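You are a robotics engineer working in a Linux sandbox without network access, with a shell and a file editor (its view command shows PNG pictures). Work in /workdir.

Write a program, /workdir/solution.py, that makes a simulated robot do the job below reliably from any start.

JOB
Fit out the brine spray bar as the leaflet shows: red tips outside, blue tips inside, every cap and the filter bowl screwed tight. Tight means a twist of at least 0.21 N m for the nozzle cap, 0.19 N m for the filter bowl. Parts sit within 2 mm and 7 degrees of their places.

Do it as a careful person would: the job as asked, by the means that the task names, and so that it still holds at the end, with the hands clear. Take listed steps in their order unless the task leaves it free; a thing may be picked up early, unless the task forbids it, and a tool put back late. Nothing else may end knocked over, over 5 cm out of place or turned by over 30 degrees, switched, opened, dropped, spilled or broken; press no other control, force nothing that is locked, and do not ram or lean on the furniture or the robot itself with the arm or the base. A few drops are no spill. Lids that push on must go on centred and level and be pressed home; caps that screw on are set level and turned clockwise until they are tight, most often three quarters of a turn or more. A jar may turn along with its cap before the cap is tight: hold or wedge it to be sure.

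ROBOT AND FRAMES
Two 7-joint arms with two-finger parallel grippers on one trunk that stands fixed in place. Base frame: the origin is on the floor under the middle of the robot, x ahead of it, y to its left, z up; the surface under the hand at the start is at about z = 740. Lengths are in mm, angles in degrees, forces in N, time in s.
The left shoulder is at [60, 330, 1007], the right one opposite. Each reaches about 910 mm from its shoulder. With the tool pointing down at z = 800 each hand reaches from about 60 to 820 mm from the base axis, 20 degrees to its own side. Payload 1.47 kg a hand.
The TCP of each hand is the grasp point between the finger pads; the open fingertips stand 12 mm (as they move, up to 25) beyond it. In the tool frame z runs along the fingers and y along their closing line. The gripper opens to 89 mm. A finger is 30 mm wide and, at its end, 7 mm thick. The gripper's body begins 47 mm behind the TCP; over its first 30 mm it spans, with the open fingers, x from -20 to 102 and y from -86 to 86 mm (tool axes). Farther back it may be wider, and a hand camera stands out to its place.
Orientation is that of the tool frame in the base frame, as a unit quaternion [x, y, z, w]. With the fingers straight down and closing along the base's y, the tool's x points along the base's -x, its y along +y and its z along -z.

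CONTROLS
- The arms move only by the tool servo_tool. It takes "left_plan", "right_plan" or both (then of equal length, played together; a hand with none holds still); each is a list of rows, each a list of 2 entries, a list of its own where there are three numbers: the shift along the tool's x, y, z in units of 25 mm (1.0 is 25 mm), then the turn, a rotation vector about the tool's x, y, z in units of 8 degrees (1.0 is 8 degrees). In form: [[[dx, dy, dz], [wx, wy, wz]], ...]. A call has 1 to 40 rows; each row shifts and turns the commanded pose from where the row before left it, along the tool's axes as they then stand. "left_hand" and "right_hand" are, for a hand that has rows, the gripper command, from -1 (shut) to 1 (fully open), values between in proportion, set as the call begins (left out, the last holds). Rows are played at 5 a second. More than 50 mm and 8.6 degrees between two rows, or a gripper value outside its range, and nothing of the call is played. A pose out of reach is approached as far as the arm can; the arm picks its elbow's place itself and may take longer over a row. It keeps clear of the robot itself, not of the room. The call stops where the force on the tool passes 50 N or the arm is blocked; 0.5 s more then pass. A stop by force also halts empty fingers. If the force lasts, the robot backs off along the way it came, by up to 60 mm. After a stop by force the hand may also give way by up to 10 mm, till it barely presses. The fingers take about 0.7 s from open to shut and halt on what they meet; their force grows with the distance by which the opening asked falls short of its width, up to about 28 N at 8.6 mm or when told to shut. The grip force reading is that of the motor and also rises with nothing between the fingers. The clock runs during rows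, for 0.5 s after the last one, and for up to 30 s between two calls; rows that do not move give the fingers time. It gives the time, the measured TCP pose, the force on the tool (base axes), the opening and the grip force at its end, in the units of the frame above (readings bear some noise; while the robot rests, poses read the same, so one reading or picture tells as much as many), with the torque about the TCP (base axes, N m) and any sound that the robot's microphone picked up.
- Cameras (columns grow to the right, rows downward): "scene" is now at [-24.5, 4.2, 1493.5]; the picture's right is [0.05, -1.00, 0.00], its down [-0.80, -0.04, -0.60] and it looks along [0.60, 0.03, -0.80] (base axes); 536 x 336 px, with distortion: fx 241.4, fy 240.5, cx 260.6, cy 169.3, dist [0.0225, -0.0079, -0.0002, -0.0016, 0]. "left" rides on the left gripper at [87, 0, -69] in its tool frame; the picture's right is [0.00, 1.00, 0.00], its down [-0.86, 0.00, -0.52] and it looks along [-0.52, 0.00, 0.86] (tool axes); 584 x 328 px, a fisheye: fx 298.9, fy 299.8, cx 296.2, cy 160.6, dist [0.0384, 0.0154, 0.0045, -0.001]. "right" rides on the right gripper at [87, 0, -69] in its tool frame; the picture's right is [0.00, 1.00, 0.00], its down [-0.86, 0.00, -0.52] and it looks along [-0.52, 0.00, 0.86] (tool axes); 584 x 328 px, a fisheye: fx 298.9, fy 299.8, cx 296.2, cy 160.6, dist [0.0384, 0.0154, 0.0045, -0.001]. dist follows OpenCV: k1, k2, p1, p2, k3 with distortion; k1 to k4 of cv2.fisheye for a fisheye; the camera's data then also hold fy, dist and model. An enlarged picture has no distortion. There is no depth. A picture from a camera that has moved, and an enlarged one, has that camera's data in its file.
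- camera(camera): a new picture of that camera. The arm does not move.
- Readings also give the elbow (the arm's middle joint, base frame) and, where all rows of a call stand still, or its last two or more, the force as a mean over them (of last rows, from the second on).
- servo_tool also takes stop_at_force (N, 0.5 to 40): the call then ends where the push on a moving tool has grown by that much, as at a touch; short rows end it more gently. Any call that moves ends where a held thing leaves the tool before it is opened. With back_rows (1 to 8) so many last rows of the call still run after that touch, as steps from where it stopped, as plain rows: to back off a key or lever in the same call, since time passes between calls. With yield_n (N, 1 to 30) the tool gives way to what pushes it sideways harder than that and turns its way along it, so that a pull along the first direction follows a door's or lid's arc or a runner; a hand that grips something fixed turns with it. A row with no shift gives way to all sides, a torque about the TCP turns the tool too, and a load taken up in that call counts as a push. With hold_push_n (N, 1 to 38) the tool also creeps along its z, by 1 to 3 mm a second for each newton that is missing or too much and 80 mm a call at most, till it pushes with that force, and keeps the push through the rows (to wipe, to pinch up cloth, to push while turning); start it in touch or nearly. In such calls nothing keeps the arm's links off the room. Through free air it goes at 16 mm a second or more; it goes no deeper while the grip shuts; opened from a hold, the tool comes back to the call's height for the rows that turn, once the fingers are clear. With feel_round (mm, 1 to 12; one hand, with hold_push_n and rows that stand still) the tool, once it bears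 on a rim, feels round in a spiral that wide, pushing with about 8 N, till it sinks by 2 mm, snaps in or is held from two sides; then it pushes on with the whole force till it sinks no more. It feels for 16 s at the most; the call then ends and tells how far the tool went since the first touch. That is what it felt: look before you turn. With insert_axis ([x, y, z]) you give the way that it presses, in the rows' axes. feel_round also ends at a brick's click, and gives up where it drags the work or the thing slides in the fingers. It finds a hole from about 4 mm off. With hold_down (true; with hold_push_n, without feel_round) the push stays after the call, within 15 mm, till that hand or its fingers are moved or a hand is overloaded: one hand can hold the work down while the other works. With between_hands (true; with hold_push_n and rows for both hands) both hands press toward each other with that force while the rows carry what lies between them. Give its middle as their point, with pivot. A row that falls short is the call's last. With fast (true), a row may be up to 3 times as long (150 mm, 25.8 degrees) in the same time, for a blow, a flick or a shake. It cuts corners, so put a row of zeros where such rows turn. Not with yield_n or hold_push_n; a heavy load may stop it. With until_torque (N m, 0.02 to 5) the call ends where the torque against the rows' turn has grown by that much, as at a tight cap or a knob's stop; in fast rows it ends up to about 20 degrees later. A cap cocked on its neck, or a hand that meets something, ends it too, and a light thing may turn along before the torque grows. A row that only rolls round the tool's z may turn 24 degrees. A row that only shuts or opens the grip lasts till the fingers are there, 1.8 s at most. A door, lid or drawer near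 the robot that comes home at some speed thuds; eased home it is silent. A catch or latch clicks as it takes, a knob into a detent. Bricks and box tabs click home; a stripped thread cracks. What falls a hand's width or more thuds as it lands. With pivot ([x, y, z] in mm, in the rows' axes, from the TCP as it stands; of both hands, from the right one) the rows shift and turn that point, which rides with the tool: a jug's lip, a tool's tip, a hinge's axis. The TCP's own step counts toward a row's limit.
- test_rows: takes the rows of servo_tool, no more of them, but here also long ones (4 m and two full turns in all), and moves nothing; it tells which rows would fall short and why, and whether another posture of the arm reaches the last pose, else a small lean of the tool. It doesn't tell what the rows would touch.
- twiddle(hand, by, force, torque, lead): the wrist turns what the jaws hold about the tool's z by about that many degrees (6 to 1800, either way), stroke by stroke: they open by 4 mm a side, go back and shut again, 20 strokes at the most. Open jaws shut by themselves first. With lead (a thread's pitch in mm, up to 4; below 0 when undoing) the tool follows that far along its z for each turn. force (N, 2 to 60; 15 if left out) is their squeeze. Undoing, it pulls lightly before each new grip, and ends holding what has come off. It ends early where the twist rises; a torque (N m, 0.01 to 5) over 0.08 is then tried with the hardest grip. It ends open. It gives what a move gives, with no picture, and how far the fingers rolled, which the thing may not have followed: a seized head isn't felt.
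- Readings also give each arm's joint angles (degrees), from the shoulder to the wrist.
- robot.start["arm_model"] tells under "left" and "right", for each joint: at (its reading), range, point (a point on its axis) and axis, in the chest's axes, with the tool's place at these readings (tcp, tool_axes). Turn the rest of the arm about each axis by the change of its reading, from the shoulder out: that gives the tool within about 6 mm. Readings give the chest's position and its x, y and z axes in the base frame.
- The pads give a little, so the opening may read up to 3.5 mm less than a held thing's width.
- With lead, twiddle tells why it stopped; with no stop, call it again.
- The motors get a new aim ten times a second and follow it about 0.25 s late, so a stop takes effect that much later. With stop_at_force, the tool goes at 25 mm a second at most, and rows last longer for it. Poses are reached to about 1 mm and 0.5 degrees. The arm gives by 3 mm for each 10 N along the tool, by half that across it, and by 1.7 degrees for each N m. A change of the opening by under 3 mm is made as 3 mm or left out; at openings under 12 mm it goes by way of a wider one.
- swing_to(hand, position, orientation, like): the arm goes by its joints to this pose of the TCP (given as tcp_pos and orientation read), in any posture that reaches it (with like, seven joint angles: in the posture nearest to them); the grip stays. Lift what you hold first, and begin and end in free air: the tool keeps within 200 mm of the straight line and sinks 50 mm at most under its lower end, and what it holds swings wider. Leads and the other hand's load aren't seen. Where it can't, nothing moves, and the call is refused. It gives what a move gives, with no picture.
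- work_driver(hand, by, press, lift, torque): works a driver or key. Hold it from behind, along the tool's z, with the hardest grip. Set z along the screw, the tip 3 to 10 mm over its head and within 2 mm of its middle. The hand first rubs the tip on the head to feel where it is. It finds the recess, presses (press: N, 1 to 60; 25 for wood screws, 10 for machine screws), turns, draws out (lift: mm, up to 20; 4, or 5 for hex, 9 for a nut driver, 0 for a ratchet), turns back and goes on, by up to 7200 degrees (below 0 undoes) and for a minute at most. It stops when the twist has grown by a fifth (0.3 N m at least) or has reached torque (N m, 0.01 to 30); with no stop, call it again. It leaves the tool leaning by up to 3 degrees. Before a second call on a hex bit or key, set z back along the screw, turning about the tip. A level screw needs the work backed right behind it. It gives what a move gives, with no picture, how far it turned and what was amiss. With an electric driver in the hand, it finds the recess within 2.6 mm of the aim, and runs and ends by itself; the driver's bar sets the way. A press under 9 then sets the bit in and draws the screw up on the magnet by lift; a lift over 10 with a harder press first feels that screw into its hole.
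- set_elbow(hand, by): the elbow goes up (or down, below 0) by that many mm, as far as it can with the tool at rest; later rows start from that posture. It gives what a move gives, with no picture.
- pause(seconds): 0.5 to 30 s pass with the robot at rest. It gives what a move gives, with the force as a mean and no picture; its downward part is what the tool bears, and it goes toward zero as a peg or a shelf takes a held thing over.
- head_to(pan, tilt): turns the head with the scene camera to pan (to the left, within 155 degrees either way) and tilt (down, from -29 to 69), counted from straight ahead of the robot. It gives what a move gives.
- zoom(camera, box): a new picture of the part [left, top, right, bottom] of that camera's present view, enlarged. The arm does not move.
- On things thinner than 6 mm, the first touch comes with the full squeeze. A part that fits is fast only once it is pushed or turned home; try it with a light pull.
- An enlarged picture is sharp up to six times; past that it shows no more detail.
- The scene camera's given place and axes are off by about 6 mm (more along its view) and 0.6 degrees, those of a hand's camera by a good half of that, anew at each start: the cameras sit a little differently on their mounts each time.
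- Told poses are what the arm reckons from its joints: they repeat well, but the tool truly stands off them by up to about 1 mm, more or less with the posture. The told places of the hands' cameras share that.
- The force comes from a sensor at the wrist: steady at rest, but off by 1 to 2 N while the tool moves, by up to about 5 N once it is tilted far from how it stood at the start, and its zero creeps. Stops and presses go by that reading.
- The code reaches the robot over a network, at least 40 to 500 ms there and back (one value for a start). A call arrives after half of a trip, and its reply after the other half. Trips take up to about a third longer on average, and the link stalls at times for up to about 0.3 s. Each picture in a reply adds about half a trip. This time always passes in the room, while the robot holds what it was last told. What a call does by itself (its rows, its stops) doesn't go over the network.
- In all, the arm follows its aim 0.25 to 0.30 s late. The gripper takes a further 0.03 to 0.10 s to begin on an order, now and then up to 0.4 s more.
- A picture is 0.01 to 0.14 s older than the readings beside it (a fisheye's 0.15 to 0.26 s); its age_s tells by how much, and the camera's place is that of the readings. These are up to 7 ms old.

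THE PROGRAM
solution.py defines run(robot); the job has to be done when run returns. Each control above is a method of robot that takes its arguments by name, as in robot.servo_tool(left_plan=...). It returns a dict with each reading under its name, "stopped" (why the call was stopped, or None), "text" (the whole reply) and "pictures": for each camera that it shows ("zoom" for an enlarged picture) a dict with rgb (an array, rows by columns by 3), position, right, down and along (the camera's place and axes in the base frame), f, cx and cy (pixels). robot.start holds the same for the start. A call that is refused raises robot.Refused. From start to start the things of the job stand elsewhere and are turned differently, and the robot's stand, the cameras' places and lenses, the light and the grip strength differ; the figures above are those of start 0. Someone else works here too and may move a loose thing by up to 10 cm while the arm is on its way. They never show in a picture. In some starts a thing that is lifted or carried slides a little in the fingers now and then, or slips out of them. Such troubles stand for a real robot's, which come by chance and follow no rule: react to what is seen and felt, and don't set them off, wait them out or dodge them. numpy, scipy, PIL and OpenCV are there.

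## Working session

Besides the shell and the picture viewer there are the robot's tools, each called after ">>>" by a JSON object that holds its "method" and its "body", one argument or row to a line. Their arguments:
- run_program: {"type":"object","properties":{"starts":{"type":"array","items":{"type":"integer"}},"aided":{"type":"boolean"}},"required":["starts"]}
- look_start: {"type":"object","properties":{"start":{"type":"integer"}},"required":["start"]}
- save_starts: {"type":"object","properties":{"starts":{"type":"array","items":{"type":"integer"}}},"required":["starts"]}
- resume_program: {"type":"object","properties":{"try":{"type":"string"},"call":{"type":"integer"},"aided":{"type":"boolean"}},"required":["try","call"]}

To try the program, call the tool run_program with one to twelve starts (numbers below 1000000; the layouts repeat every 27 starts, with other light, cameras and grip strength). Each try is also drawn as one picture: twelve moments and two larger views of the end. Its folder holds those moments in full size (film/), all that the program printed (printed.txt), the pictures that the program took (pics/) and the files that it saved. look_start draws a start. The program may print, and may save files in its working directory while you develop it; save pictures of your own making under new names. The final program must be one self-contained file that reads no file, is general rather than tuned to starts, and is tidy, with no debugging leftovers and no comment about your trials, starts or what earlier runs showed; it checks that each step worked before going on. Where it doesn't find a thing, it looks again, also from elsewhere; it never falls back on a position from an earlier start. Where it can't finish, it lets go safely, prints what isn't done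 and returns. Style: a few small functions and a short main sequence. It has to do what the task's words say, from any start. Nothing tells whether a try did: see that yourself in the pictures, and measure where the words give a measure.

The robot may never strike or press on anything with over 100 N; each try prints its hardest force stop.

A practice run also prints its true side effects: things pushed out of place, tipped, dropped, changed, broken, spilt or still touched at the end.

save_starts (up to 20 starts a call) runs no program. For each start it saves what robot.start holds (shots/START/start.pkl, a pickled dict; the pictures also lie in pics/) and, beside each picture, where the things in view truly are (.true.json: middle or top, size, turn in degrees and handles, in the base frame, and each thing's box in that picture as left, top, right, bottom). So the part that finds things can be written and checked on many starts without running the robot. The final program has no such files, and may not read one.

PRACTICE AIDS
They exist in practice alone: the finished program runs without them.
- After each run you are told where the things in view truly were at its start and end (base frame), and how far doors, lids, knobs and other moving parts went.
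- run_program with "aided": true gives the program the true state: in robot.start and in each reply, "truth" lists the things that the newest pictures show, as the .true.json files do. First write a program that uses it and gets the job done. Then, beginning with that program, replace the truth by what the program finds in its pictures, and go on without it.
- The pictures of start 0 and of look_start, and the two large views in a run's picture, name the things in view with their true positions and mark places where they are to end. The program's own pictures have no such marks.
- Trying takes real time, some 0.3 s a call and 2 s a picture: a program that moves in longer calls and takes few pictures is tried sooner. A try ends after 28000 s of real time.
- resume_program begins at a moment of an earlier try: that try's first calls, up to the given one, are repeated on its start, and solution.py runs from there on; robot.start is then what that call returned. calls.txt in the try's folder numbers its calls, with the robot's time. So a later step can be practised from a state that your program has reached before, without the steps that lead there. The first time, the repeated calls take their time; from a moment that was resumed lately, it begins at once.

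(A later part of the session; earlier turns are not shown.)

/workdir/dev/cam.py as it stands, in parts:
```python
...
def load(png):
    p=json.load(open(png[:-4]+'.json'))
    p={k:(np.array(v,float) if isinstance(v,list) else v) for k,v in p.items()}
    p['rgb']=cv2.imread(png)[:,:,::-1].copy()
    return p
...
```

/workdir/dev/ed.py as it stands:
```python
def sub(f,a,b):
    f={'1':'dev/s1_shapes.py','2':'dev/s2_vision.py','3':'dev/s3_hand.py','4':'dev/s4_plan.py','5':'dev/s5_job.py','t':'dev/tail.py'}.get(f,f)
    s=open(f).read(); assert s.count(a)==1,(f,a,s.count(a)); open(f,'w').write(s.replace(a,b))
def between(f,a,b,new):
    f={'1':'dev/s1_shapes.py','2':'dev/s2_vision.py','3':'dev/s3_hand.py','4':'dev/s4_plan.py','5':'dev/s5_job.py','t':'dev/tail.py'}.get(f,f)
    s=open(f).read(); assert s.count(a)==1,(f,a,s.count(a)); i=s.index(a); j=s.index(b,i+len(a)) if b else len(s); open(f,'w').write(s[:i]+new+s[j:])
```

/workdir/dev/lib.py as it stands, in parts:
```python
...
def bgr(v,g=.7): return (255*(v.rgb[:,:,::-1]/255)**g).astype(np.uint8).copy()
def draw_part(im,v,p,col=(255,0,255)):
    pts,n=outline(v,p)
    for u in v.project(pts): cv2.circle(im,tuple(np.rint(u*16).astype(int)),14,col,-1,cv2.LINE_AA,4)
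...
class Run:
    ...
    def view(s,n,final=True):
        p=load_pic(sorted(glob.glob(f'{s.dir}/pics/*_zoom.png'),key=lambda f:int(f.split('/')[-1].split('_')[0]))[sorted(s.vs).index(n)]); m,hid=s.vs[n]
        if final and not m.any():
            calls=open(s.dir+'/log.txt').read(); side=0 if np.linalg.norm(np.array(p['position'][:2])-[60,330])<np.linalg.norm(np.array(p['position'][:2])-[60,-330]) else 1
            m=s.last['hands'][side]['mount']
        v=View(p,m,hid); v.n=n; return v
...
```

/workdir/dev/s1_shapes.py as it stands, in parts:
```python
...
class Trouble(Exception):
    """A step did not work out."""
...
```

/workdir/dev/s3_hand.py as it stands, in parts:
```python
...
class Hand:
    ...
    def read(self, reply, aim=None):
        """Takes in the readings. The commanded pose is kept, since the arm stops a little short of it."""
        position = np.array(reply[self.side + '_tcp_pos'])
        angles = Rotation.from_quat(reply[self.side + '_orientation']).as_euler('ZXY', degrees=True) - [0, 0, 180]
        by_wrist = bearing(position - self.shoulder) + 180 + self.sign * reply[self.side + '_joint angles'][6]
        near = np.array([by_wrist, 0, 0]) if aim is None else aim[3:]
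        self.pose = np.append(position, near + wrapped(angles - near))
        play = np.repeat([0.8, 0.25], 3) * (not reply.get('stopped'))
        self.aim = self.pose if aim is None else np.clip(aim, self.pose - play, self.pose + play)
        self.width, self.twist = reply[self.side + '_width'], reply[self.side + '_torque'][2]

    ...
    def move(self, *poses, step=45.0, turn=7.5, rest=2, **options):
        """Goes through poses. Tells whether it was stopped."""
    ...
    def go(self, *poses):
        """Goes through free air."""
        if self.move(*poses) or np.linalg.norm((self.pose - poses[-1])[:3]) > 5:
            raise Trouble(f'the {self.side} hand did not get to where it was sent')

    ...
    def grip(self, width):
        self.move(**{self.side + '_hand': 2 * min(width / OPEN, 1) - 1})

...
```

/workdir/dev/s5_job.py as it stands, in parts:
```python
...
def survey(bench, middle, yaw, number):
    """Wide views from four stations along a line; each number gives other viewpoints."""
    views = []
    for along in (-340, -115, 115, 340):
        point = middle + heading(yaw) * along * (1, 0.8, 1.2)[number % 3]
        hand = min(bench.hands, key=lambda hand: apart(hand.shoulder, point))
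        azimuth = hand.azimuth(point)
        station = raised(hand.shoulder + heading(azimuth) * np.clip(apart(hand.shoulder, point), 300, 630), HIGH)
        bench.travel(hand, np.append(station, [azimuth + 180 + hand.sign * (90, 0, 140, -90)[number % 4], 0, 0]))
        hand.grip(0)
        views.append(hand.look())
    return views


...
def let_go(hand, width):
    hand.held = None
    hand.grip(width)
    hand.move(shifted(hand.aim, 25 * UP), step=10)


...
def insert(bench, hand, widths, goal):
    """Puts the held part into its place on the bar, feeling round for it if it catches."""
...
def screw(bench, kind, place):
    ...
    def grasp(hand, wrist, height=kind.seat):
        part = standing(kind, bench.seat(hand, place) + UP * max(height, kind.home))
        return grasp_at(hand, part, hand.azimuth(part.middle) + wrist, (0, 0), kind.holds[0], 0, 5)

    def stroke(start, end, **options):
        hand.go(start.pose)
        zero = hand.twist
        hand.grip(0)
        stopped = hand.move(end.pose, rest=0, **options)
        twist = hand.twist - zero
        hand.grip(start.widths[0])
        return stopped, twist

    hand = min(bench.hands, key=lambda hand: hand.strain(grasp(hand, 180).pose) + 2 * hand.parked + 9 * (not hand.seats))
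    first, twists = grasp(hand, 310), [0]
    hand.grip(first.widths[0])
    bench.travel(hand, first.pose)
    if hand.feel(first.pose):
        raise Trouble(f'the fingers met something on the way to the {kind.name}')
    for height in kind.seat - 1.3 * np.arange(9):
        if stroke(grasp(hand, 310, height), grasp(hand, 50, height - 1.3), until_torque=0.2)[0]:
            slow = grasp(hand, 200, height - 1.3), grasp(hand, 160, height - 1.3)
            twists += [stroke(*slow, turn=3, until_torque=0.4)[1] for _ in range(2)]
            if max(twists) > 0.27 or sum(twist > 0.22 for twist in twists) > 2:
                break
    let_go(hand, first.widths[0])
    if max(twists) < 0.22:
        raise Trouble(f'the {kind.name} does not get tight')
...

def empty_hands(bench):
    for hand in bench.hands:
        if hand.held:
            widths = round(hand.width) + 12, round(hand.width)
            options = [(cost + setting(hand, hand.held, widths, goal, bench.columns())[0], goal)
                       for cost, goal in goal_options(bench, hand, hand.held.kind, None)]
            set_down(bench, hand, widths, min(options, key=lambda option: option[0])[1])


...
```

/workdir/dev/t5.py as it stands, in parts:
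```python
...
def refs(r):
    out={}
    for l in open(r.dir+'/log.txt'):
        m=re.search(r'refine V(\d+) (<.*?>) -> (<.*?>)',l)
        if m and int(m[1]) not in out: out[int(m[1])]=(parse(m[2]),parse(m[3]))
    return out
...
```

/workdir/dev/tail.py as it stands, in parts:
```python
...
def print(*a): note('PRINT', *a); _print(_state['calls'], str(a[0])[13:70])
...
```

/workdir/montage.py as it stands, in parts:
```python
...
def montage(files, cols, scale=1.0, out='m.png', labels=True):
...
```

>>> {"method": "run_program", "body": {
  "starts": [0,5,1,2]
}}

```text
start 0: the program ran to its end; ended at 1771 s after 1002 calls; force stops 2, the hardest at 50 N; side effects: sb bowl is still touched; picture: runs/019_start0/film.png
truly, at the start (base frame, mm): tip strainer middle [635.0, 181.0, 754.0], turned 34.0 degrees; red spray tip middle [379.0, 20.0, 749.0], turned 159.0 degrees; tip strainer middle [662.0, 4.0, 754.0], turned -173.0 degrees; blue spray tip middle [468.0, -294.0, 749.0], turned -24.0 degrees; tip strainer middle [580.0, -23.0, 754.0], turned -102.0 degrees; blue spray tip middle [420.0, 6.0, 749.0], turned -18.0 degrees; tip strainer middle [515.0, -2.0, 754.0], turned -176.0 degrees; red spray tip middle [373.0, -152.0, 749.0], turned 180.0 degrees; filter screen middle [680.0, -55.0, 770.0], turned 82.0 degrees; nozzle cap middle [412.0, 195.0, 748.0], turned -174.0 degrees; nozzle cap middle [582.0, 281.0, 748.0], turned -59.0 degrees; nozzle cap middle [646.0, -205.0, 748.0], turned 155.0 degrees; nozzle cap middle [396.0, -202.0, 748.0], turned 135.0 degrees; filter bowl middle [486.0, 343.0, 765.0], turned -37.0 degrees; strainer block middle [490.0, 120.0, 749.0], turned -90.0 degrees
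truly, at the end (base frame, mm): tip strainer middle [600.0, 24.0, 802.0], turned 13.0 degrees; red spray tip middle [600.0, 25.0, 824.0], turned 144.0 degrees; tip strainer middle [600.0, -55.0, 802.0], turned 175.0 degrees; blue spray tip middle [600.0, -135.0, 824.0], turned -48.0 degrees; tip strainer middle [600.0, -215.0, 802.0], turned -156.0 degrees; blue spray tip middle [600.0, -56.0, 824.0], turned -27.0 degrees; tip strainer middle [600.0, -135.0, 802.0], turned 172.0 degrees; red spray tip middle [600.0, -215.0, 824.0], turned 156.0 degrees; filter screen middle [600.0, 120.0, 822.0], turned 72.0 degrees; nozzle cap middle [600.0, -55.0, 814.0], turned 2.0 degrees; nozzle cap middle [600.0, 25.0, 814.0], turned 142.0 degrees; nozzle cap middle [600.0, -215.0, 814.0], turned -45.0 degrees; nozzle cap middle [600.0, -135.0, 814.0], turned -52.0 degrees; filter bowl middle [621.0, 310.0, 883.0], turned 90.0 degrees; strainer block middle [490.0, 120.0, 749.0], turned -90.0 degrees; leaflet middle [863.0, 18.0, 873.0], turned -77.0 degrees
288  there is no room to set the red tip down.
772  the filter bowl is not between the fingers.
775  the left hand did not get to where it was sent.
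795  the filter bowl is no longer where it was.
822  the filter bowl is not between the fingers.
932  the filter bowl does not sit in its place.
997  the filter bowl does not go into its place.
998  the left hand did not get to where it was sent.
999  the left hand did not get to where it was sent.
1002  there is no room to set the filter bowl down.
1002  there is no room to set the filter bowl down.
1002  there is no room to set the filter bowl down.
1002  there is no room to set the filter bowl down.
1002  there is no room to set the filter bowl down.
1002  there is no room to set the filter bowl down.
1002  there is no room to set the filter bowl down.
1002  there is no room to set the filter bowl down.
1002  there is no room to set the filter bowl down.
1002  there is no room to set the filter bowl down.
ne 1204, in fit
    raise Trouble(f'the {kind.name} could not be fitted')
<run_path>.Trouble: the filter bowl could not be fitted

start 5: the program ran to its end; ended at 1285 s after 784 calls; force stops 0; side effects: none; picture: runs/019_start5/film.png
truly, at the start (base frame, mm): tip strainer middle [547.0, 318.0, 754.0], turned 90.0 degrees; red spray tip middle [458.0, 124.0, 749.0], turned -176.0 degrees; tip strainer middle [584.0, 385.0, 754.0], turned -132.0 degrees; blue spray tip middle [583.0, -36.0, 749.0], turned -7.0 degrees; tip strainer middle [588.0, 245.0, 754.0], turned -128.0 degrees; blue spray tip middle [519.0, -165.0, 749.0], turned -119.0 degrees; tip strainer middle [578.0, -153.0, 754.0], turned 142.0 degrees; red spray tip middle [467.0, -117.0, 749.0], turned -81.0 degrees; filter screen middle [431.0, -13.0, 770.0], turned -74.0 degrees; nozzle cap middle [485.0, 206.0, 748.0], turned -95.0 degrees; nozzle cap middle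 [475.0, 71.0, 748.0], turned 77.0 degrees; nozzle cap middle [702.0, -141.0, 748.0], turned -103.0 degrees; nozzle cap middle [586.0, -321.0, 748.0], turned 30.0 degrees; filter bowl middle [693.0, 168.0, 765.0], turned 127.0 degrees; strainer block middle [540.0, 120.0, 749.0], turned -90.0 degrees
truly, at the end (base frame, mm): tip strainer middle [650.0, -55.0, 802.0], turned 79.0 degrees; red spray tip middle [650.0, 25.0, 824.0], turned 157.0 degrees; tip strainer middle [650.0, 25.0, 802.0], turned -128.0 degrees; blue spray tip middle [650.0, -55.0, 824.0], turned -28.0 degrees; tip strainer middle [650.0, -136.0, 802.0], turned -133.0 degrees; blue spray tip middle [651.0, -135.0, 825.0], turned -119.0 degrees; tip strainer middle [650.0, -215.0, 802.0], turned 133.0 degrees; red spray tip middle [651.0, -215.0, 825.0], turned -91.0 degrees; filter screen middle [431.0, -13.0, 770.0], turned -74.0 degrees; nozzle cap middle [650.0, 25.0, 814.0], turned 57.0 degrees; nozzle cap middle [650.0, -55.0, 814.0], turned -148.0 degrees; nozzle cap middle [702.0, -141.0, 748.0], turned -103.0 degrees; nozzle cap middle [586.0, -321.0, 748.0], turned 30.0 degrees; filter bowl middle [693.0, 168.0, 765.0], turned 127.0 degrees
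641  no way was found to take the cap.
652  the right hand did not get to where it was sent.
663  the right hand did not get to where it was sent.
674  the right hand did not get to where it was sent.
685  the right hand did not get to where it was sent.
696  the right hand did not get to where it was sent.
707  the right hand did not get to where it was sent.
718  the right hand did not get to where it was sent.
729  the right hand did not get to where it was sent.
740  the right hand did not get to where it was sent.
751  the right hand did not get to where it was sent.
762  the right hand did not get to where it was sent.
773  the right hand did not get to where it was sent.
784  the right hand did not get to where it was sent.
.py", line 1204, in fit
    raise Trouble(f'the {kind.name} could not be fitted')
<run_path>.Trouble: the cap could not be fitted

start 1: the program ran to its end; ended at 1432 s after 828 calls; force stops 0; side effects: sb bowl is still touched; picture: runs/019_start1/film.png
truly, at the start (base frame, mm): tip strainer middle [540.0, 299.0, 754.0], turned 165.0 degrees; red spray tip middle [569.0, -284.0, 749.0], turned 118.0 degrees; tip strainer middle [421.0, 57.0, 754.0], turned 48.0 degrees; blue spray tip middle [646.0, -429.0, 749.0], turned 135.0 degrees; tip strainer middle [642.0, -107.0, 754.0], turned -122.0 degrees; blue spray tip middle [538.0, -17.0, 749.0], turned 111.0 degrees; tip strainer middle [747.0, 346.0, 754.0], turned -146.0 degrees; red spray tip middle [539.0, 58.0, 749.0], turned 109.0 degrees; filter screen middle [634.0, 15.0, 770.0], turned 131.0 degrees; nozzle cap middle [567.0, 212.0, 748.0], turned 7.0 degrees; nozzle cap middle [426.0, 221.0, 748.0], turned 66.0 degrees; nozzle cap middle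 [399.0, -59.0, 748.0], turned 27.0 degrees; nozzle cap middle [499.0, -97.0, 748.0], turned -101.0 degrees; filter bowl middle [623.0, 307.0, 765.0], turned -47.0 degrees; strainer block middle [490.0, 170.0, 749.0], turned -90.0 degrees
truly, at the end (base frame, mm): tip strainer middle [600.0, -5.0, 802.0], turned 158.0 degrees; red spray tip middle [600.0, -165.0, 824.0], turned 104.0 degrees; tip strainer middle [600.0, -85.0, 802.0], turned 56.0 degrees; blue spray tip middle [600.0, -5.0, 825.0], turned 127.0 degrees; tip strainer middle [600.0, -166.0, 802.0], turned -125.0 degrees; blue spray tip middle [600.0, -85.0, 824.0], turned 56.0 degrees; tip strainer middle [600.0, 75.0, 802.0], turned -152.0 degrees; red spray tip middle [600.0, 75.0, 824.0], turned 99.0 degrees; filter screen middle [634.0, 15.0, 770.0], turned 131.0 degrees; nozzle cap middle [600.0, -5.0, 814.0], turned -166.0 degrees; nozzle cap middle [600.0, 75.0, 814.0], turned -132.0 degrees; nozzle cap middle [600.0, -85.0, 814.0], turned 155.0 degrees; nozzle cap middle [600.0, -165.0, 814.0], turned 128.0 degrees; filter bowl middle [440.0, 368.0, 880.0], turned -51.0 degrees; strainer block middle [490.0, 170.0, 749.0], turned -90.0 degrees
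314  the blue tip is not between the fingers.
788  the fingers did not shut on the filter bowl.
791  the left hand did not get to where it was sent.
828  there is no room to set the filter bowl down.
828  there is no room to set the filter bowl down.
828  there is no room to set the filter bowl down.
828  there is no room to set the filter bowl down.
828  there is no room to set the filter bowl down.
828  there is no room to set the filter bowl down.
828  there is no room to set the filter bowl down.
828  there is no room to set the filter bowl down.
828  there is no room to set the filter bowl down.
828  there is no room to set the filter bowl down.
828  there is no room to set the filter bowl down.
828  there is no room to set the filter bowl down.
ne 1204, in fit
    raise Trouble(f'the {kind.name} could not be fitted')
<run_path>.Trouble: the filter bowl could not be fitted

start 2: the program ran to its end; ended at 917 s after 495 calls; force stops 0; side effects: none; picture: runs/019_start2/film.png
truly, at the start (base frame, mm): tip strainer middle [460.0, 189.0, 754.0], turned -37.0 degrees; red spray tip middle [598.0, -393.0, 749.0], turned 166.0 degrees; tip strainer middle [542.0, -122.0, 754.0], turned -123.0 degrees; blue spray tip middle [614.0, 161.0, 749.0], turned -151.0 degrees; tip strainer middle [440.0, -142.0, 754.0], turned -127.0 degrees; blue spray tip middle [638.0, -315.0, 749.0], turned 115.0 degrees; tip strainer middle [700.0, -151.0, 754.0], turned 112.0 degrees; red spray tip middle [485.0, -257.0, 749.0], turned -125.0 degrees; filter screen middle [606.0, -44.0, 770.0], turned 101.0 degrees; nozzle cap middle [761.0, 232.0, 748.0], turned -7.0 degrees; nozzle cap middle [505.0, 292.0, 748.0], turned 131.0 degrees; nozzle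 cap middle [650.0, -378.0, 748.0], turned -74.0 degrees; nozzle cap middle [594.0, -156.0, 748.0], turned 111.0 degrees; filter bowl middle [596.0, 354.0, 765.0], turned 49.0 degrees; strainer block middle [540.0, 120.0, 749.0], turned -90.0 degrees
truly, at the end (base frame, mm): tip strainer middle [650.0, 25.0, 802.0], turned -35.0 degrees; red spray tip middle [650.0, -216.0, 825.0], turned 166.0 degrees; tip strainer middle [650.0, -55.0, 802.0], turned -122.0 degrees; blue spray tip middle [650.0, -135.0, 825.0], turned 175.0 degrees; tip strainer middle [650.0, -136.0, 802.0], turned -136.0 degrees; blue spray tip middle [650.0, -56.0, 825.0], turned 115.0 degrees; tip strainer middle [650.0, -216.0, 802.0], turned 116.0 degrees; red spray tip middle [650.0, 25.0, 825.0], turned -133.0 degrees; filter screen middle [606.0, -44.0, 770.0], turned 101.0 degrees; nozzle cap middle [761.0, 232.0, 748.0], turned -7.0 degrees; nozzle cap middle [650.0, 25.0, 814.0], turned -52.0 degrees; nozzle cap middle [650.0, -378.0, 748.0], turned -74.0 degrees; nozzle cap middle [594.0, -156.0, 748.0], turned 111.0 degrees; filter bowl middle [596.0, 354.0, 765.0], turned 49.0 degrees; strainer block middle [540.0, 120.0, 749.0], turned -90.0 degrees; leaflet middle [893.0, -165.0, 873.0], turned -69.0 degrees
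.py", line 1141, in screw
    raise Trouble(f'the {kind.name} does not get tight')
<run_path>.Trouble: the cap does not get tight
```

```bash
cd /workdir && cat > dev/lg <<'E'
#!/bin/bash
# lg run from to [exclude regex]
awk -v a=$2 -v b=$3 '$1>=a && $1<=b && $1 ~ /^[0-9]+$/' runs/$1/log.txt | grep -Ev "${4:-zzzz}" | sed 's/  */ /g; s/\[ /[/g' | cut -c1-${W:-190}
E
chmod +x dev/lg; dev/lg 019_start2 420 495 "stopped|look_at|detect|choose|likeness" | cut -c1-150; echo; dev/lg 019_start5 636 654 | uniq -c -f2 | cut -c1-250
```

```text
 422 816 move -> True at [650.1 24. 833.9 -78.1 0.1 -0.3] w32.0 F[-0.4, -0.3, 0.0] Tz-0.22 q[12.4, 62.9, 123.0] 
 427 825 move -> False at [649.6 24.4 833.9 -3. 0.1 -0.2] w32.0 F[-0.3, 0.4, -0.2] Tz0.02 q[85.6, 95.3, 175.2] 
 432 832 move -> False at [649.6 24.5 834. -2.9 0.1 -0.2] w32.0 F[-0.6, 0.4, -0.1] Tz0.01 q[85.6, 95.4, 175.3] 
 437 838 move -> True at [649.5 24.4 834. -3.9 0.2 -0.2] w32.0 F[-0.9, 0.7, 0.2] Tz-0.18 q[84.4, 94.6, 174.4] 
 442 845 move -> False at [649.8 24.5 834. -2.7 0.1 -0.3] w32.0 F[-0.7, 0.5, 0.0] Tz-0.01 q[90.1, 98.1, 175.3] 
 447 852 move -> False at [649.8 24.5 834. -2.6 0.1 -0.3] w32.0 F[-0.6, 0.3, -0.3] Tz0.02 q[90.1, 98.1, 175.3] 
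 452 858 move -> True at [650.1 24.5 834. -3.6 0. -0.3] w32.0 F[-0.9, 0.1, 0.2] Tz-0.2 q[89.0, 97.3, 174.5] 
 457 865 move -> False at [650.1 24.5 834.1 -2.7 0. -0.3] w32.0 F[-0.7, 0.4, 0.0] Tz0.02 q[89.0, 97.3, 175.4] 
 462 872 move -> False at [650.1 24.5 834.2 -2.6 0. -0.3] w32.0 F[-0.7, 0.0, 0.0] Tz0.02 q[89.0, 97.3, 175.4] 
 467 879 move -> True at [650.1 24.5 834.2 -3.6 0. -0.3] w32.0 F[-0.4, 0.4, -0.1] Tz-0.16 q[88.1, 96.7, 174.5] 
 472 885 move -> False at [650.1 24.5 834.3 -2.7 0. -0.3] w32.0 F[-0.8, 0.2, -0.2] Tz0.0 q[88.1, 96.7, 175.3] 
 477 892 move -> False at [650.1 24.5 834.3 -2.7 0. -0.3] w32.0 F[-0.8, 0.2, -0.3] Tz0.01 q[88.1, 96.7, 175.3] 
 482 899 move -> True at [650.1 24.5 834.3 -3.3 0. -0.3] w32.0 F[-0.4, 0.3, -0.3] Tz-0.17 q[86.9, 96.0, 174.8] 
 487 906 move -> False at [650.2 24.6 834.3 -2.6 0. -0.3] w32.0 F[-0.9, 0.1, -0.3] Tz0.04 q[88.5, 97.0, 175.4] 
 492 912 move -> False at [650.2 24.6 834.4 -2.6 0.1 -0.3] w32.0 F[-1.0, 0.3, -0.1] Tz-0.02 q[88.5, 97.0, 175.4] 
 495 917 ! screw Trouble('the cap does not get tight')
 495 917 ! fit Trouble('the cap does not get tight')
 495 917 Traceback (most recent call last):

      1  636 1020 test_rows: right hand would fall short: row 1, 2, 3, 4, 5, 6 (row 1: joint 7 at its end (1 is at the shoulder); short by 16.0 mm and 0.0 degrees; another posture of the arm reaches
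      1  637 1020 test_rows: right hand would fall short: row 1, 6, 7, 8 (row 1: joint 7 at its end (1 is at the shoulder); short by 16.0 mm and 0.0 degrees; another posture of the arm reaches the l
      4  638 1020 test_rows: right hand would fall short: row 1, 2, 3, 4, 5, 6, 7, 8 (row 1: joint 7 at its end (1 is at the shoulder); short by 16.0 mm and 0.0 degrees; another posture of the arm r
      1  641 1020 choose_grasp <cap [587.55, -319.0, 748.0] t0.0 b-68 s0.90> 255 -> None (1.0s)
      1  641 1020 PRINT Trying again: no way was found to take the cap.
      1  641 1020 > take_stock 
      1  652 1055 ! take_stock Trouble('the right hand did not get to where it was sent')
      1  652 1055 PRINT Trying again: the right hand did not get to where it was sent.
      1  652 1055 > take_stock 
```

```bash
cd /workdir && dev/lg 019_start2 395 422 "stopped|look_at|detect|choose|likeness|refine" | cut -c1-170; echo; dev/lg 019_start5 560 613 "stopped|look_at|detect|choose|likeness|refine|grip" | cut -c1-170; python3 - <<'E'
import pickle,numpy as np
np.set_printoptions(suppress=True,precision=2,linewidth=200)
s=pickle.load(open('/workdir/shots/2/start.pkl','rb')); m=s['arm_model']['left']
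for k in m: print(k,np.array(m[k]).tolist())
E
```

```text
 395 720 feel [650.2 24.6 838.7 282.6 0. 0. ] -> False at [650.2 24.7 837.8 282.5 0.1 -0.1] w40.0 F[-0.7, 0.3, -0.1] Tz0.0 q[10.6, 63.4, 124.5] 
 398 732 move -> False at [649.8 24.8 836.8 22.7 -0.2 -0.2] w32.0 F[-0.3, -0.3, -0.3] Tz-0.02 q[-27.3, 66.1, -116.5] 
 402 753 move -> False at [650.2 24.6 836.8 22.6 0. 0. ] w32.0 F[0.4, -1.0, -1.4] Tz-0.03 q[-26.3, 66.3, -117.1] 
 406 773 move -> False at [650.3 24.7 836.6 22.4 -0.1 0.1] w32.0 F[-1.0, 0.8, 3.4] Tz0.03 q[-26.9, 66.5, -117.2] 
 410 790 move -> True at [650. 24.5 834. 167.6 -0.1 0.2] w32.0 F[-0.4, 0.1, 0.1] Tz-0.08 q[-5.1, 62.3, 17.6] 
 414 798 move -> True at [649.9 24.6 833.9 154.2 0.2 0.2] w32.0 F[-0.6, 0.7, 0.0] Tz-0.13 q[-6.8, 62.2, 5.0] 
 418 807 move -> True at [650.6 24.3 833.5 150.7 0.1 0.1] w32.0 F[-0.6, 0.5, 0.1] Tz-0.12 q[-7.3, 62.3, 1.8] 
 422 816 move -> True at [650.1 24. 833.9 -78.1 0.1 -0.3] w32.0 F[-0.4, -0.3, 0.0] Tz-0.22 q[12.4, 62.9, 123.0] 

 563 990 move -> True at [649.6 -55.6 834.5 50.9 -0.3 -0. ] w32.0 F[1.1, 1.3, 0.2] Tz-0.11 q[-89.6, 98.5, -174.5] 
 568 995 move -> False at [649.6 -55.6 834.6 51.7 -0.3 -0. ] w32.0 F[0.7, 0.6, 0.3] Tz0.04 q[-89.6, 98.5, -175.2] 
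 573 1000 move -> False at [649.6 -55.6 834.7 51.7 -0.3 -0. ] w32.0 F[0.5, 0.6, 0.1] Tz0.04 q[-89.6, 98.5, -175.2] 
 577 1005 move -> True at [649.7 -55.6 834.8 50.6 -0.2 -0.1] w32.0 F[1.1, 1.4, 0.1] Tz-0.13 q[-89.8, 98.6, -174.2] 
 582 1010 move -> False at [649.7 -55.6 834.9 51.8 -0.1 0.1] w32.0 F[1.0, 0.7, 0.6] Tz0.04 q[-89.8, 98.5, -175.4] 
 587 1015 move -> False at [649.7 -55.6 834.9 52. -0.1 0.1] w32.0 F[0.7, 0.5, 0.4] Tz0.06 q[-89.8, 98.5, -175.4] 
 590 1020 <screw -> right 
 591 1020 inspect right cap 175 66 -> None 
 591 1020 > fit cap 255
 592 1020 test_rows: right hand would fall short: row 1, 2, 3, 4, 5, 6, 7, 8, 9, 10 (row 1: joint 7 at its end (1 is at the shoulder); short by 16.0 mm and 0.0 degrees; a
 593 1020 test_rows: right hand would fall short: row 1, 2, 3, 4, 5, 6, 7, 8, 9, 10, 11 (row 1: joint 7 at its end (1 is at the shoulder); short by 16.0 mm and 0.0 degree
 594 1020 test_rows: right hand would fall short: row 1, 2, 3, 4, 5, 6, 7, 8, 9, 10, 11 (row 1: joint 7 at its end (1 is at the shoulder); short by 16.0 mm and 0.0 degree
 595 1020 test_rows: right hand would fall short: row 1, 2, 3, 4, 5, 6, 7, 8, 9, 10, 11 (row 1: joint 7 at its end (1 is at the shoulder); short by 16.0 mm and 0.0 degree
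 596 1020 test_rows: right hand would fall short: row 1, 2, 3, 4, 5, 6, 7, 8, 9, 10 (row 1: joint 7 at its end (1 is at the shoulder); short by 16.0 mm and 0.0 degrees; a
 597 1020 test_rows: right hand would fall short: row 1, 2, 3, 4, 5, 6, 7, 8, 9 (row 1: joint 7 at its end (1 is at the shoulder); short by 16.0 mm and 0.0 degrees; anoth
 598 1020 test_rows: right hand would fall short: row 1, 2, 3, 4, 5, 6, 7, 8, 9, 10 (row 1: joint 7 at its end (1 is at the shoulder); short by 16.0 mm and 0.0 degrees; a
 599 1020 test_rows: right hand would fall short: row 1, 2, 3, 4, 5, 6, 7, 8, 9, 10 (row 1: joint 7 at its end (1 is at the shoulder); short by 16.0 mm and 0.0 degrees; a
 600 1020 test_rows: right hand would fall short: row 1, 2, 3, 4, 5, 6, 7, 8, 9, 10 (row 1: joint 7 at its end (1 is at the shoulder); short by 16.0 mm and 0.0 degrees; a
 601 1020 test_rows: right hand would fall short: row 1, 2, 3, 4, 5, 6, 7, 8, 9, 10, 11 (row 1: joint 7 at its end (1 is at the shoulder); short by 16.0 mm and 0.0 degree
 602 1020 test_rows: right hand would fall short: row 1, 2, 3, 4, 5, 6, 7, 8, 9, 10, 11 (row 1: joint 7 at its end (1 is at the shoulder); short by 16.0 mm and 0.0 degree
 603 1020 test_rows: right hand would fall short: row 1, 2, 3, 4, 5, 6, 7, 8, 9, 10, 11 (row 1: joint 7 at its end (1 is at the shoulder); short by 16.0 mm and 0.0 degree
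 604 1020 test_rows: right hand would fall short: row 1, 2, 3, 4, 5, 6, 7, 8, 9, 10 (row 1: joint 7 at its end (1 is at the shoulder); short by 16.0 mm and 0.0 degrees; a
 605 1020 test_rows: right hand would fall short: row 1, 2, 3, 4, 5, 6, 7, 8, 9, 10, 11 (row 1: joint 7 at its end (1 is at the shoulder); short by 16.0 mm and 0.0 degree
 606 1020 test_rows: right hand would fall short: row 1, 2, 3, 4, 5, 6 (row 1: joint 7 at its end (1 is at the shoulder); short by 16.0 mm and 0.0 degrees; another postur
 607 1020 test_rows: right hand would fall short: row 1, 2, 3, 4, 5, 6, 7, 8, 9 (row 1: joint 7 at its end (1 is at the shoulder); short by 16.0 mm and 0.0 degrees; anoth
 608 1020 test_rows: right hand would fall short: row 1, 2, 3, 4, 5, 6, 7, 8, 9 (row 1: joint 7 at its end (1 is at the shoulder); short by 16.0 mm and 0.0 degrees; anoth
 609 1020 test_rows: right hand would fall short: row 1, 2, 3, 4, 5, 6, 7, 8, 9 (row 1: joint 7 at its end (1 is at the shoulder); short by 16.0 mm and 0.0 degrees; anoth
 610 1020 test_rows: right hand would fall short: row 1, 2, 3, 4, 5, 6, 7, 8, 9, 10 (row 1: joint 7 at its end (1 is at the shoulder); short by 16.0 mm and 0.0 degrees; a
 611 1020 test_rows: right hand would fall short: row 1, 2, 3, 4, 5, 6, 7, 8, 9 (row 1: joint 7 at its end (1 is at the shoulder); short by 16.0 mm and 0.0 degrees; anoth
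 612 1020 test_rows: right hand would fall short: row 1, 2, 3, 4, 5, 6, 7, 8, 9 (row 1: joint 7 at its end (1 is at the shoulder); short by 16.0 mm and 0.0 degrees; anoth
 613 1020 test_rows: right hand would fall short: row 1, 2, 3, 4, 5, 6, 7, 8, 9, 10 (row 1: joint 7 at its end (1 is at the shoulder); short by 16.0 mm and 0.0 degrees; a
at [38.81, -18.41, -15.11, 121.46, -4.86, 76.39, -154.44]
range [[-175.0, 175.0], [-116.0, 118.0], [-175.0, 175.0], [-3.0, 181.0], [-175.0, 175.0], [-95.0, 178.0], [-175.0, 175.0]]
point [[60.0, 330.0, 0.0], [60.0, 330.0, 0.0], [-12.1, 388.0, 278.0], [33.9, 368.5, 294.0], [353.4, 222.8, 288.6], [353.4, 222.8, 288.6], [422.0, 190.0, 191.6]]
axis [[0.0, 0.0, -1.0], [0.6267, 0.7792, 0.0], [0.2461, -0.198, -0.9488], [0.4124, 0.9073, -0.0823], [-0.8767, 0.4198, 0.2351], [0.4319, 0.9019, 0.0], [-0.0002, 0.0001, 1.0]]
slides [False, False, False, False, False, False, False]
tcp [422.0, 190.0, 41.8]
tool_axes [[-1.0, 0.0004, -0.0002], [0.0004, 1.0, -0.0001], [0.0002, -0.0001, -1.0]]
```

```bash
cd /workdir && python3 - <<'E'
import sys; sys.path.insert(0,'dev')
from ed import *
sub('3',"        near = np.array([by_wrist, 0, 0]) if aim is None else aim[3:]\n","        near = np.array([by_wrist, 0, 0])\n")
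sub('5',"""    first, twists = grasp(hand, 310), [0]
""","""    first = grasp(hand, 310)
""")
between('5',"    for height in kind.seat - 1.3","def empty_hands",'''    for height in kind.seat - 1.3 * np.arange(1, 11):
        if stroke(310, 50, height, 7.5, 0.2) >= 0.2 and all(stroke(200, 160, height, 3, 0.4) > 0.22 for _ in range(2)):
            let_go(hand, first.widths[0])
            return hand
    raise Trouble(f'the {kind.name} does not get tight')


''')
between('5',"    def stroke(start","    hand = min(",'''    def stroke(start, end, height, turn, limit):
        """Turns the wrist with the fingers shut, until the twist reaches a limit at most. Gives the twist."""
        hand.go(grasp(hand, start, height + (start - end) / 200).pose)
        zero = hand.twist
        hand.grip(0)
        stopped = hand.move(grasp(hand, end, height).pose, turn=turn, rest=0, until_torque=limit)
        twist = limit if stopped else hand.twist - zero
        hand.grip(first.widths[0])
        return twist

''')
E
dev/lg 019_start0 755 1003 "test_rows|detect|place_fixture|> take_stock|<take_stock|<look_at|> look_at|move ->|PRINT|> take " | cut -c1-175 | head -75
```

```text
 761 1309 choose_grasp <filter bowl [469.98, 361.01, 765.4] t94.0 b133 s0.78> None -> None 
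 762 1309 choose_grasp <filter bowl [320.25, -75.74, 765.4] t94.0 b89 s0.69> None -> (G[right [320.4 -67.9 770.5 88.6 0. -20. ] rel43 (61, 47) held[9.1 -0. 2.1]], Goal[[459.8 
 766 1332 choose_grasp <filter bowl [320.25, -75.74, 765.4] t94.0 b89 s0.69> None -> (G[right [320.4 -67.9 770.5 88.6 0. -20. ] rel43 (61, 47) held[9.1 -0. 2.1]], Goal[[459.8 
 767 1348 grip 61 -> None w60.8 gf0.0 
 772 1356 refine V772 <filter bowl [320.25, -75.74, 765.4] t94.0 b89 s0.69> -> <filter bowl [317.95, -76.76, 765.4] t94.0 b88 s0.00> 
 772 1356 likeness -> 0.12 
 772 1356 ! take Trouble('the filter bowl is not between the fingers')
 775 1363 ! take_stock Trouble('the left hand did not get to where it was sent')
 792 1396 choose_grasp <filter bowl [469.69, 362.91, 765.4] t94.0 b121 s0.77> None -> (G[left [463. 374.1 770. 300.7 0. -30. ] rel294 (61, 47) held[-9. 0. 10.5]], Goal[[640.6 
 795 1400 ! look_at Trouble('the filter bowl is no longer where it was')
 812 1439 choose_grasp <filter bowl [474.91, 352.49, 765.4] t94.0 b134 s0.79> None -> (G[left [464.6 363.1 768.5 134.1 0. 52. ] rel129 (61, 47) held[6.7 0. 13.6]], Goal[[640.5
 816 1443 choose_grasp <filter bowl [485.88, 343.91, 765.4] t94.0 b-35 s0.98> None -> (G[left [496.5 336.4 770. 144.8 0. -30. ] rel144 (61, 47) held[-9. -0. 10.5]], Goal[[640.
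 817 1445 grip 61 -> None w61.1 gf0.2 
 822 1455 refine V822 <filter bowl [485.88, 343.91, 765.4] t94.0 b-35 s0.98> -> <filter bowl [487.3, 341.19, 765.39] t94.0 b-36 s0.67> 
 822 1455 likeness -> 0.14 
 822 1455 ! take Trouble('the filter bowl is not between the fingers')
 840 1488 choose_grasp <filter bowl [484.28, 342.44, 765.4] t94.0 b-38 s0.94> None -> (G[left [496.4 332.8 767.4 321.7 0. 64. ] rel321 (61, 47) held[5. -0. 14.8]], Goal[[640.5
 844 1493 choose_grasp <filter bowl [485.85, 341.45, 765.4] t94.0 b-38 s0.99> None -> (G[left [498.1 331.9 767.4 322.2 0. 64. ] rel322 (61, 47) held[5. 0. 14.8]], Goal[[640.5 
 845 1495 grip 61 -> None w60.8 gf0.2 
 850 1504 refine V850 <filter bowl [485.85, 341.45, 765.4] t94.0 b-38 s0.99> -> <filter bowl [484.64, 342.93, 765.39] t93.9 b-37 s0.78> 
 850 1504 likeness -> 0.98 
 850 1504 refine V850 <filter bowl [484.64, 342.93, 765.39] t93.9 b-37 s0.78> -> <filter bowl [484.5, 342.84, 764.66] t93.9 b-37 s0.85> 
 854 1508 settle [496.9 333.4 767.4 322.2 0. 64. ] -> None at [497.1 333.1 767.9 322.2 -0.1 63.9] w60.8 F[-1.2, -0.1, -0.1] Tz-0.11 q[42.9, 118.5, 113.6] 
 855 1510 grip 0 -> None w49.9 gf28.0 
 857 1512 > set_down left (61, 47) Goal[[640.5 299.2] None 0]
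 860 1518 refine V860 <filter bowl [640.35, 298.37, 889.19] t0.1 b-83 s0.78> -> <filter bowl [640.62, 297.76, 889.54] t0.1 b-66 s0.27> 
 860 1518 refine V860 <filter bowl [640.35, 298.37, 889.19] t0.1 b-83 s0.78> -> <filter bowl [638.64, 300.0, 892.05] t1.2 b33 s0.48> 
 860 1518 examine_load -> None <filter bowl [5.73, 0.16, 11.43] t149.3 b178 s0.48>[-0.51, 0.021, -0.86] 
 863 1525 feel [639.6 299.5 791.7 320. 1.2 -30.7] -> False at [639.7 298.3 792.8 320. 1.1 -30.7] w49.9 F[-1.4, -0.3, -0.5] Tz0.09 q[111.1, 77.8, 81.0] 
 864 1527 stopped: in row 7 (left hand): the force on the tool changed by as much as w 
 864 1527 feel [639.6 299.5 782.7 320. 1.2 -30.7] -> True at [640.1 299. 788.5 320. 1.2 -30.7] w49.9 F[-1.1, 0.2, 0.5] Tz0.06 q[111.9, 78.1, 80.9] 
 869 1533 > fit filter screen 0
 870 1533 choose_grasp <filter screen [678.11, -55.03, 770.0] t0.0 b-107 s0.61> 0 -> (G[left [676.5 -54.1 790.8 149.9 0. 12. ] rel182 (37, 24) held[-2.5 -0. 20.8]], Goal[[600.
 874 1540 choose_grasp <filter screen [679.43, -54.77, 770.01] t0.1 b-47 s0.91> 0 -> (G[left [677.8 -53.8 790.8 149.9 0. 12. ] rel182 (37, 24) held[-2.5 -0. 20.8]], Goal[[600.
 875 1542 grip 37 -> None w36.9 gf0.1 
 880 1550 refine V880 <filter screen [679.43, -54.77, 770.01] t0.1 b-47 s0.91> -> <filter screen [679.13, -55.06, 770.02] t0.2 b-31 s0.93> 
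 880 1550 likeness -> 0.95 
 880 1550 refine V880 <filter screen [679.13, -55.06, 770.02] t0.2 b-31 s0.93> -> <filter screen [679.34, -55.21, 770.38] t0.3 b-33 s0.91> 
 884 1553 settle [677.5 -54.1 790.8 149.9 0. 12. ] -> None at [677.4 -54.6 790.7 149.9 -0.2 12.1] w36.9 F[-1.2, -0.1, 0.0] Tz0.03 q[84.4, 73.9, -25.9] 
 885 1554 grip 0 -> None w24.4 gf28.2 
 887 1558 > insert left (37, 24) Goal[[600. 119.9] 0 0.0]
 890 1561 refine V890 <filter screen [599.81, 120.33, 884.54] t0.2 b85 s0.93> -> <filter screen [599.68, 120.33, 884.51] t0.3 b66 s0.92> 
 890 1561 examine_load -> None <filter screen [-2.67, 0.09, 20.48] t168.1 b-1 s0.92>[0.207, -0.002, -0.978] 
 892 1565 feel [598.8 121. 859.6 140. -0.1 11.9] -> False at [598.9 121.3 859.8 140.1 0.2 12. ] w24.4 F[-1.2, -0.2, -0.2] Tz0.04 q[82.0, 78.4, -63.8] 
 896 1569 settle [598.8 121. 855.6 140. -0.1 11.9] -> None at [599. 121.2 855.3 140.1 -0.2 11.7] w24.4 F[-1.2, -0.1, 0.1] Tz0.04 q[81.9, 77.9, -63.6] 
 897 1571 feel [598.8 121. 840.6 140. -0.1 11.9] -> False at [598.6 121.1 842.6 140. -0.1 12.4] w24.4 F[-2.2, -0.2, 3.5] Tz0.04 q[83.5, 76.3, -64.5] 
 900 1574 refine V900 <filter screen [600.05, 119.91, 822.0] t0.0 b0 s0.00> -> <filter screen [600.13, 119.87, 821.94] t1.4 b-51 s0.85> 
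 900 1574 inspect left filter screen 0 52 -> None 
 900 1574 > fit filter bowl 0
 901 1574 choose_grasp <filter bowl [642.82, 297.04, 774.01] t0.0 b-37 s0.99> 0 -> (G[left [642.8 297.1 766.3 139.9 0. 0. ] rel143 (65, 53) held[0. -0. -7.8]], Goal[[600. 119.
 906 1580 choose_grasp <filter bowl [641.07, 298.9, 774.01] t0.0 b167 s0.75> 0 -> (G[left [641.1 298.9 766.2 139.9 0. 0. ] rel143 (65, 53) held[-0. 0. -7.8]], Goal[[600. 119.9
 907 1582 grip 65 -> None w65.3 gf0.0 
 911 1589 refine V911 <filter bowl [641.07, 298.9, 774.01] t0.0 b167 s0.75> -> <filter bowl [641.69, 298.13, 774.01] t0.0 b166 s0.59> 
 911 1589 likeness -> 0.52 
 911 1589 refine V911 <filter bowl [641.69, 298.13, 774.01] t0.0 b166 s0.59> -> <filter bowl [641.83, 298.09, 774.19] t0.0 b164 s0.62> 
 915 1592 settle [641.7 298.1 766.2 139.9 0. 0. ] -> None at [641.9 297.5 766.2 139.8 -0. 0.1] w65.3 F[-1.2, 0.0, -0.1] Tz0.01 q[76.8, 77.8, -75.7] 
 916 1594 grip 0 -> None w53.6 gf28.3 
 918 1597 > insert left (65, 53) Goal[[600. 119.9] 0 0.0]
 921 1601 refine V921 <filter bowl [600.95, 119.06, 923.51] t0.2 b-83 s0.59> -> <filter bowl [601.01, 118.79, 923.51] t0.2 b-96 s0.66> 
 921 1601 refine V921 <filter bowl [600.95, 119.06, 923.51] t0.2 b-83 s0.59> -> <filter bowl [600.91, 119.12, 923.39] t0.6 b115 s0.64> 
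 921 1601 examine_load -> None <filter bowl [-0.35, 0.03, -7.39] t179.3 b170 s0.64>[-0.012, 0.002, -1.0] 
 923 1605 feel [600.1 119.7 835.6 100. 0.1 -0.7] -> False at [599.8 118.5 835.4 100.2 0.3 -0.8] w53.6 F[-1.0, -0.5, -0.4] Tz0.01 q[69.2, 82.4, -95.1] 
 927 1608 settle [600.1 119.7 831.6 100. 0.1 -0.7] -> None at [600.1 119.8 831.5 99.7 0.3 -0.8] w53.6 F[-0.8, -0.5, -0.5] Tz0.01 q[69.4, 81.9, -95.8] 
 928 1610 stopped: in row 7 (left hand): the force on the tool changed by as much as w 
 928 1610 feel [600.1 119.7 821.6 100. 0.1 -0.7] -> True at [600. 119.5 826.3 100.2 0.3 -0.8] w53.6 F[-0.6, -0.3, 0.1] Tz-0.03 q[70.3, 82.0, -95.6] 
 929 1628 ROUND the left tool went since the first touch: [0.3, 0.1, -2.2] [600.3, 119.7, 824.0]
 932 1631 refine V932 <filter bowl [600.05, 119.91, 831.0] t0.0 b0 s0.00> -> <filter bowl [599.4, 119.67, 834.13] t1.9 b-62 s0.55> 
 932 1631 refine V932 <filter bowl [600.05, 119.91, 831.0] t0.0 b0 s0.00> -> <filter bowl [599.33, 118.83, 836.49] t11.7 b-84 s0.52> 
 932 1631 ! inspect Trouble('the filter bowl does not sit in its place')
 950 1668 choose_grasp <filter bowl [599.33, 118.83, 836.49] t11.7 b-84 s0.52> 0 -> (G[left [598.8 123.5 829.2 289.9 0. 0. ] rel311 (65, 53) held[-4.5 -1.1 -7.3]], Goal[[600. 
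 951 1670 grip 65 -> None w65.3 gf0.0 
 955 1679 refine V955 <filter bowl [599.33, 118.83, 836.49] t11.7 b-84 s0.52> -> <filter bowl [599.51, 118.37, 836.48] t11.7 b-87 s0.35> 
 955 1679 likeness -> 0.91 
 955 1679 refine V955 <filter bowl [599.51, 118.37, 836.48] t11.7 b-87 s0.35> -> <filter bowl [599.51, 118.34, 836.28] t11.7 b-87 s0.33> 
 959 1682 settle [599. 123. 829.2 289.9 0. 0. ] -> None at [599.4 122.8 828.5 289.8 -0.3 0.1] w65.3 F[-1.1, -0.1, -0.1] Tz0.02 q[89.5, 100.4, 90.6] 
```

```bash
cd /workdir && dev/lg 019_start0 960 1003 "test_rows|detect|place_fixture|> take_stock|<take_stock|<look_at|> look_at|move ->|PRINT|> take |settle" | cut -c1-165 | head -24; dev/lg 019_start0 772 776 "zz" | cut -c1-200; dev/lg 019_start1 780 829 "test_rows|detect|place_fixture|> take_stock|<take_stock|<look_at|> look_at|move ->|PRINT|> take |settle" | cut -c1-165 | head -22; rm -f v/a.png; python3 - <<'E'
import sys; sys.path.insert(0,'dev')
from t5 import *
r=Run('019_start0'); R=refs(r); ims=[]
for n in (772,822,850,860,921,932):
    v=r.view(n); im=bgr(v); draw_part(im,v,R[n][1]); ims.append(cv2.resize(im,(400,400),interpolation=cv2.INTER_AREA))
montage(ims,3,1.0,'v/a.png')
E
```

```text
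 960 1684 grip 0 -> None w54.1 gf27.6 
 961 1686 stopped: in row 4 (left hand): the force on the tool changed by as much as w 
 962 1688 > insert left (65, 53) Goal[[600. 119.9] 0 0.0]
 965 1690 refine V965 <filter bowl [599.97, 119.95, 890.08] t0.1 b-114 s0.35> -> <filter bowl [599.47, 119.45, 890.16] t0.5 b-2 s0.40> 
 965 1690 refine V965 <filter bowl [599.97, 119.95, 890.08] t0.1 b-114 s0.35> -> <filter bowl [600.03, 120.0, 888.32] t8.7 b103 s0.57> 
 965 1690 examine_load -> None <filter bowl [-4.02, 0.06, -6.15] t177.5 b-170 s0.57>[-0.043, -0.007, -0.999] 
 968 1696 feel [599.3 123.6 836.7 280. -0.4 -2.4] -> False at [599.2 123.8 836.8 279.8 -0.4 -2.4] w54.1 F[-0.9, -0.1, -0.2] Tz0.02 q[89.7, 100.4, 79.4] 
 973 1701 stopped: in row 7 (left hand): the force on the tool changed by as much as w 
 973 1701 feel [599.3 123.6 822.7 280. -0.4 -2.4] -> True at [599.3 124. 829. 279.9 -0.2 -2.4] w54.1 F[-0.6, 0.0, 0.0] Tz0.02 q[90.0, 99.2, 79.4] 
 974 1706 ROUND the left tool went since the first touch: [0.0, 0.1, -0.3] stopped in row 2 (left hand): it sank and bears again, or is held from two sides; the comm
 977 1709 refine V977 <filter bowl [600.41, 120.42, 888.32] t0.3 b175 s0.57> -> <filter bowl [600.21, 121.64, 888.27] t0.3 b175 s0.43> 
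 977 1709 refine V977 <filter bowl [600.41, 120.42, 888.32] t0.3 b175 s0.57> -> <filter bowl [600.23, 121.17, 883.92] t1.5 b101 s0.67> 
 977 1709 examine_load -> None <filter bowl [-3.06, 0.02, -1.79] t179.0 b-170 s0.67>[-0.017, -0.003, -1.0] 
 980 1714 feel [599.5 122.9 841.2 280. -0.2 -1. ] -> False at [599.8 122.4 840.9 279.8 0. -0.9] w53.6 F[-0.9, -0.2, -0.6] Tz0.02 q[87.3, 99.1, 80.4] 
 985 1719 stopped: in row 4 (left hand): the force on the tool changed by as much as w 
 985 1719 feel [599.5 122.9 827.2 280. -0.2 -1. ] -> True at [599.2 124. 835. 280. -0.5 -0.7] w53.6 F[-1.0, 0.5, 0.0] Tz0.03 q[87.2, 98.8, 80.3] 
 986 1736 ROUND the left tool went since the first touch: [-0.1, 0.3, -2.1] [599.3, 124.3, 832.8]
 989 1739 refine V989 <filter bowl [599.55, 120.33, 888.26] t0.3 b80 s0.67> -> <filter bowl [599.67, 119.88, 888.27] t0.3 b106 s0.72> 
 989 1739 refine V989 <filter bowl [599.55, 120.33, 888.26] t0.3 b80 s0.67> -> <filter bowl [599.49, 120.45, 888.5] t1.4 b105 s0.74> 
 989 1739 examine_load -> None <filter bowl [-2.94, -0.02, -2.03] t179.6 b-76 s0.74>[0.002, -0.007, -1.0] 
 991 1743 feel [599.5 122.8 841. 280. -0.4 0.1] -> False at [598.8 122.9 840.5 280. -0.2 0.3] w53.6 F[-0.8, -0.2, -0.4] Tz0.02 q[82.7, 95.5, 81.2] 
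 996 1747 stopped: in row 3 (left hand): the force on the tool changed by as much as w 
 996 1747 feel [599.5 122.8 827. 280. -0.4 0.1] -> True at [599.2 123.4 835.2 280.1 -0.4 0.3] w53.6 F[-0.7, 2.0, -2.9] Tz0.01 q[82.7, 95.0, 81.3] 
 997 1765 ROUND the left tool went since the first touch: [-0.2, 0.2, -1.3] [599.1, 123.4, 833.7]
 772 1356 refine V772 <filter bowl [320.25, -75.74, 765.4] t94.0 b89 s0.69> -> <filter bowl [317.95, -76.76, 765.4] t94.0 b88 s0.00> 
 772 1356 likeness -> 0.12 
 772 1356 ! take Trouble('the filter bowl is not between the fingers')
 772 1356 PRINT Trying again: the filter bowl is not between the fingers.
 772 1356 > take_stock 
 775 1363 ! take_stock Trouble('the left hand did not get to where it was sent')
 775 1363 PRINT Trying again: the left hand did not get to where it was sent.
 775 1363 > take_stock 
 782 1347 refine V782 <filter bowl [323.27, 106.22, 765.4] t94.0 b88 s0.84> -> <filter bowl [323.1, 107.91, 765.4] t94.0 b89 s0.17> 
 782 1347 likeness -> 0.26 
 782 1347 refine V782 <filter bowl [323.1, 107.91, 765.4] t94.0 b89 s0.17> -> <filter bowl [323.17, 107.98, 765.34] t94.0 b89 s0.17> 
 787 1352 grip 0 -> None w0.0 gf21.7 
 788 1353 grip 62 -> None w62.0 gf0.1 
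 788 1353 ! take Trouble('the fingers did not shut on the filter bowl')
 791 1362 ! take_stock Trouble('the left hand did not get to where it was sent')
 808 1399 choose_grasp <filter bowl [623.23, 307.28, 765.4] t94.0 b-47 s0.99> None -> (G[left [628. 302.3 770. 313.4 0. -30. ] rel316 (61, 47) held[8.3 0. 0.6]], Goa
 812 1405 choose_grasp <filter bowl [623.36, 307.39, 765.41] t94.0 b-45 s0.98> None -> (G[left [628.2 302.5 770. 314.5 0. -30. ] rel317 (61, 47) held[8.3 0. 0.6]], G
 813 1411 grip 61 -> None w60.8 gf0.1 
 818 1420 refine V818 <filter bowl [623.36, 307.39, 765.41] t94.0 b-45 s0.98> -> <filter bowl [623.32, 307.54, 765.4] t94.0 b-44 s0.49> 
 818 1420 likeness -> 0.35 
 818 1420 refine V818 <filter bowl [623.32, 307.54, 765.4] t94.0 b-44 s0.49> -> <filter bowl [623.91, 307.4, 765.23] t94.0 b-44 s0.54> 
 823 1425 grip 0 -> None w49.1 gf27.8 
 825 1428 > set_down left (61, 47) Goal[[439.4 369.4] None 94]
 828 1432 refine V828 <filter bowl [439.37, 368.68, 880.62] t94.2 b-50 s0.49> -> <filter bowl [439.74, 368.63, 880.78] t94.1 b-50 s0.48> 
 828 1432 refine V828 <filter bowl [439.37, 368.68, 880.62] t94.2 b-50 s0.49> -> <filter bowl [437.31, 370.95, 887.17] t77.4 b-49 s0.25> 
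 828 1432 examine_load -> None <filter bowl [7.9, -0.13, -6.8] t72.8 b179 s0.25>[-0.955, 0.02, 0.296] 
 828 1432 ! set_down Trouble('there is no room to set the filter bowl down')
 828 1432 > set_down left (61, 49) Goal[[599.4 349.5] None 0]
 828 1432 ! set_down Trouble('there is no room to set the filter bowl down')
 828 1432 > set_down left (61, 49) Goal[[599.4 349.5] None 0]
```

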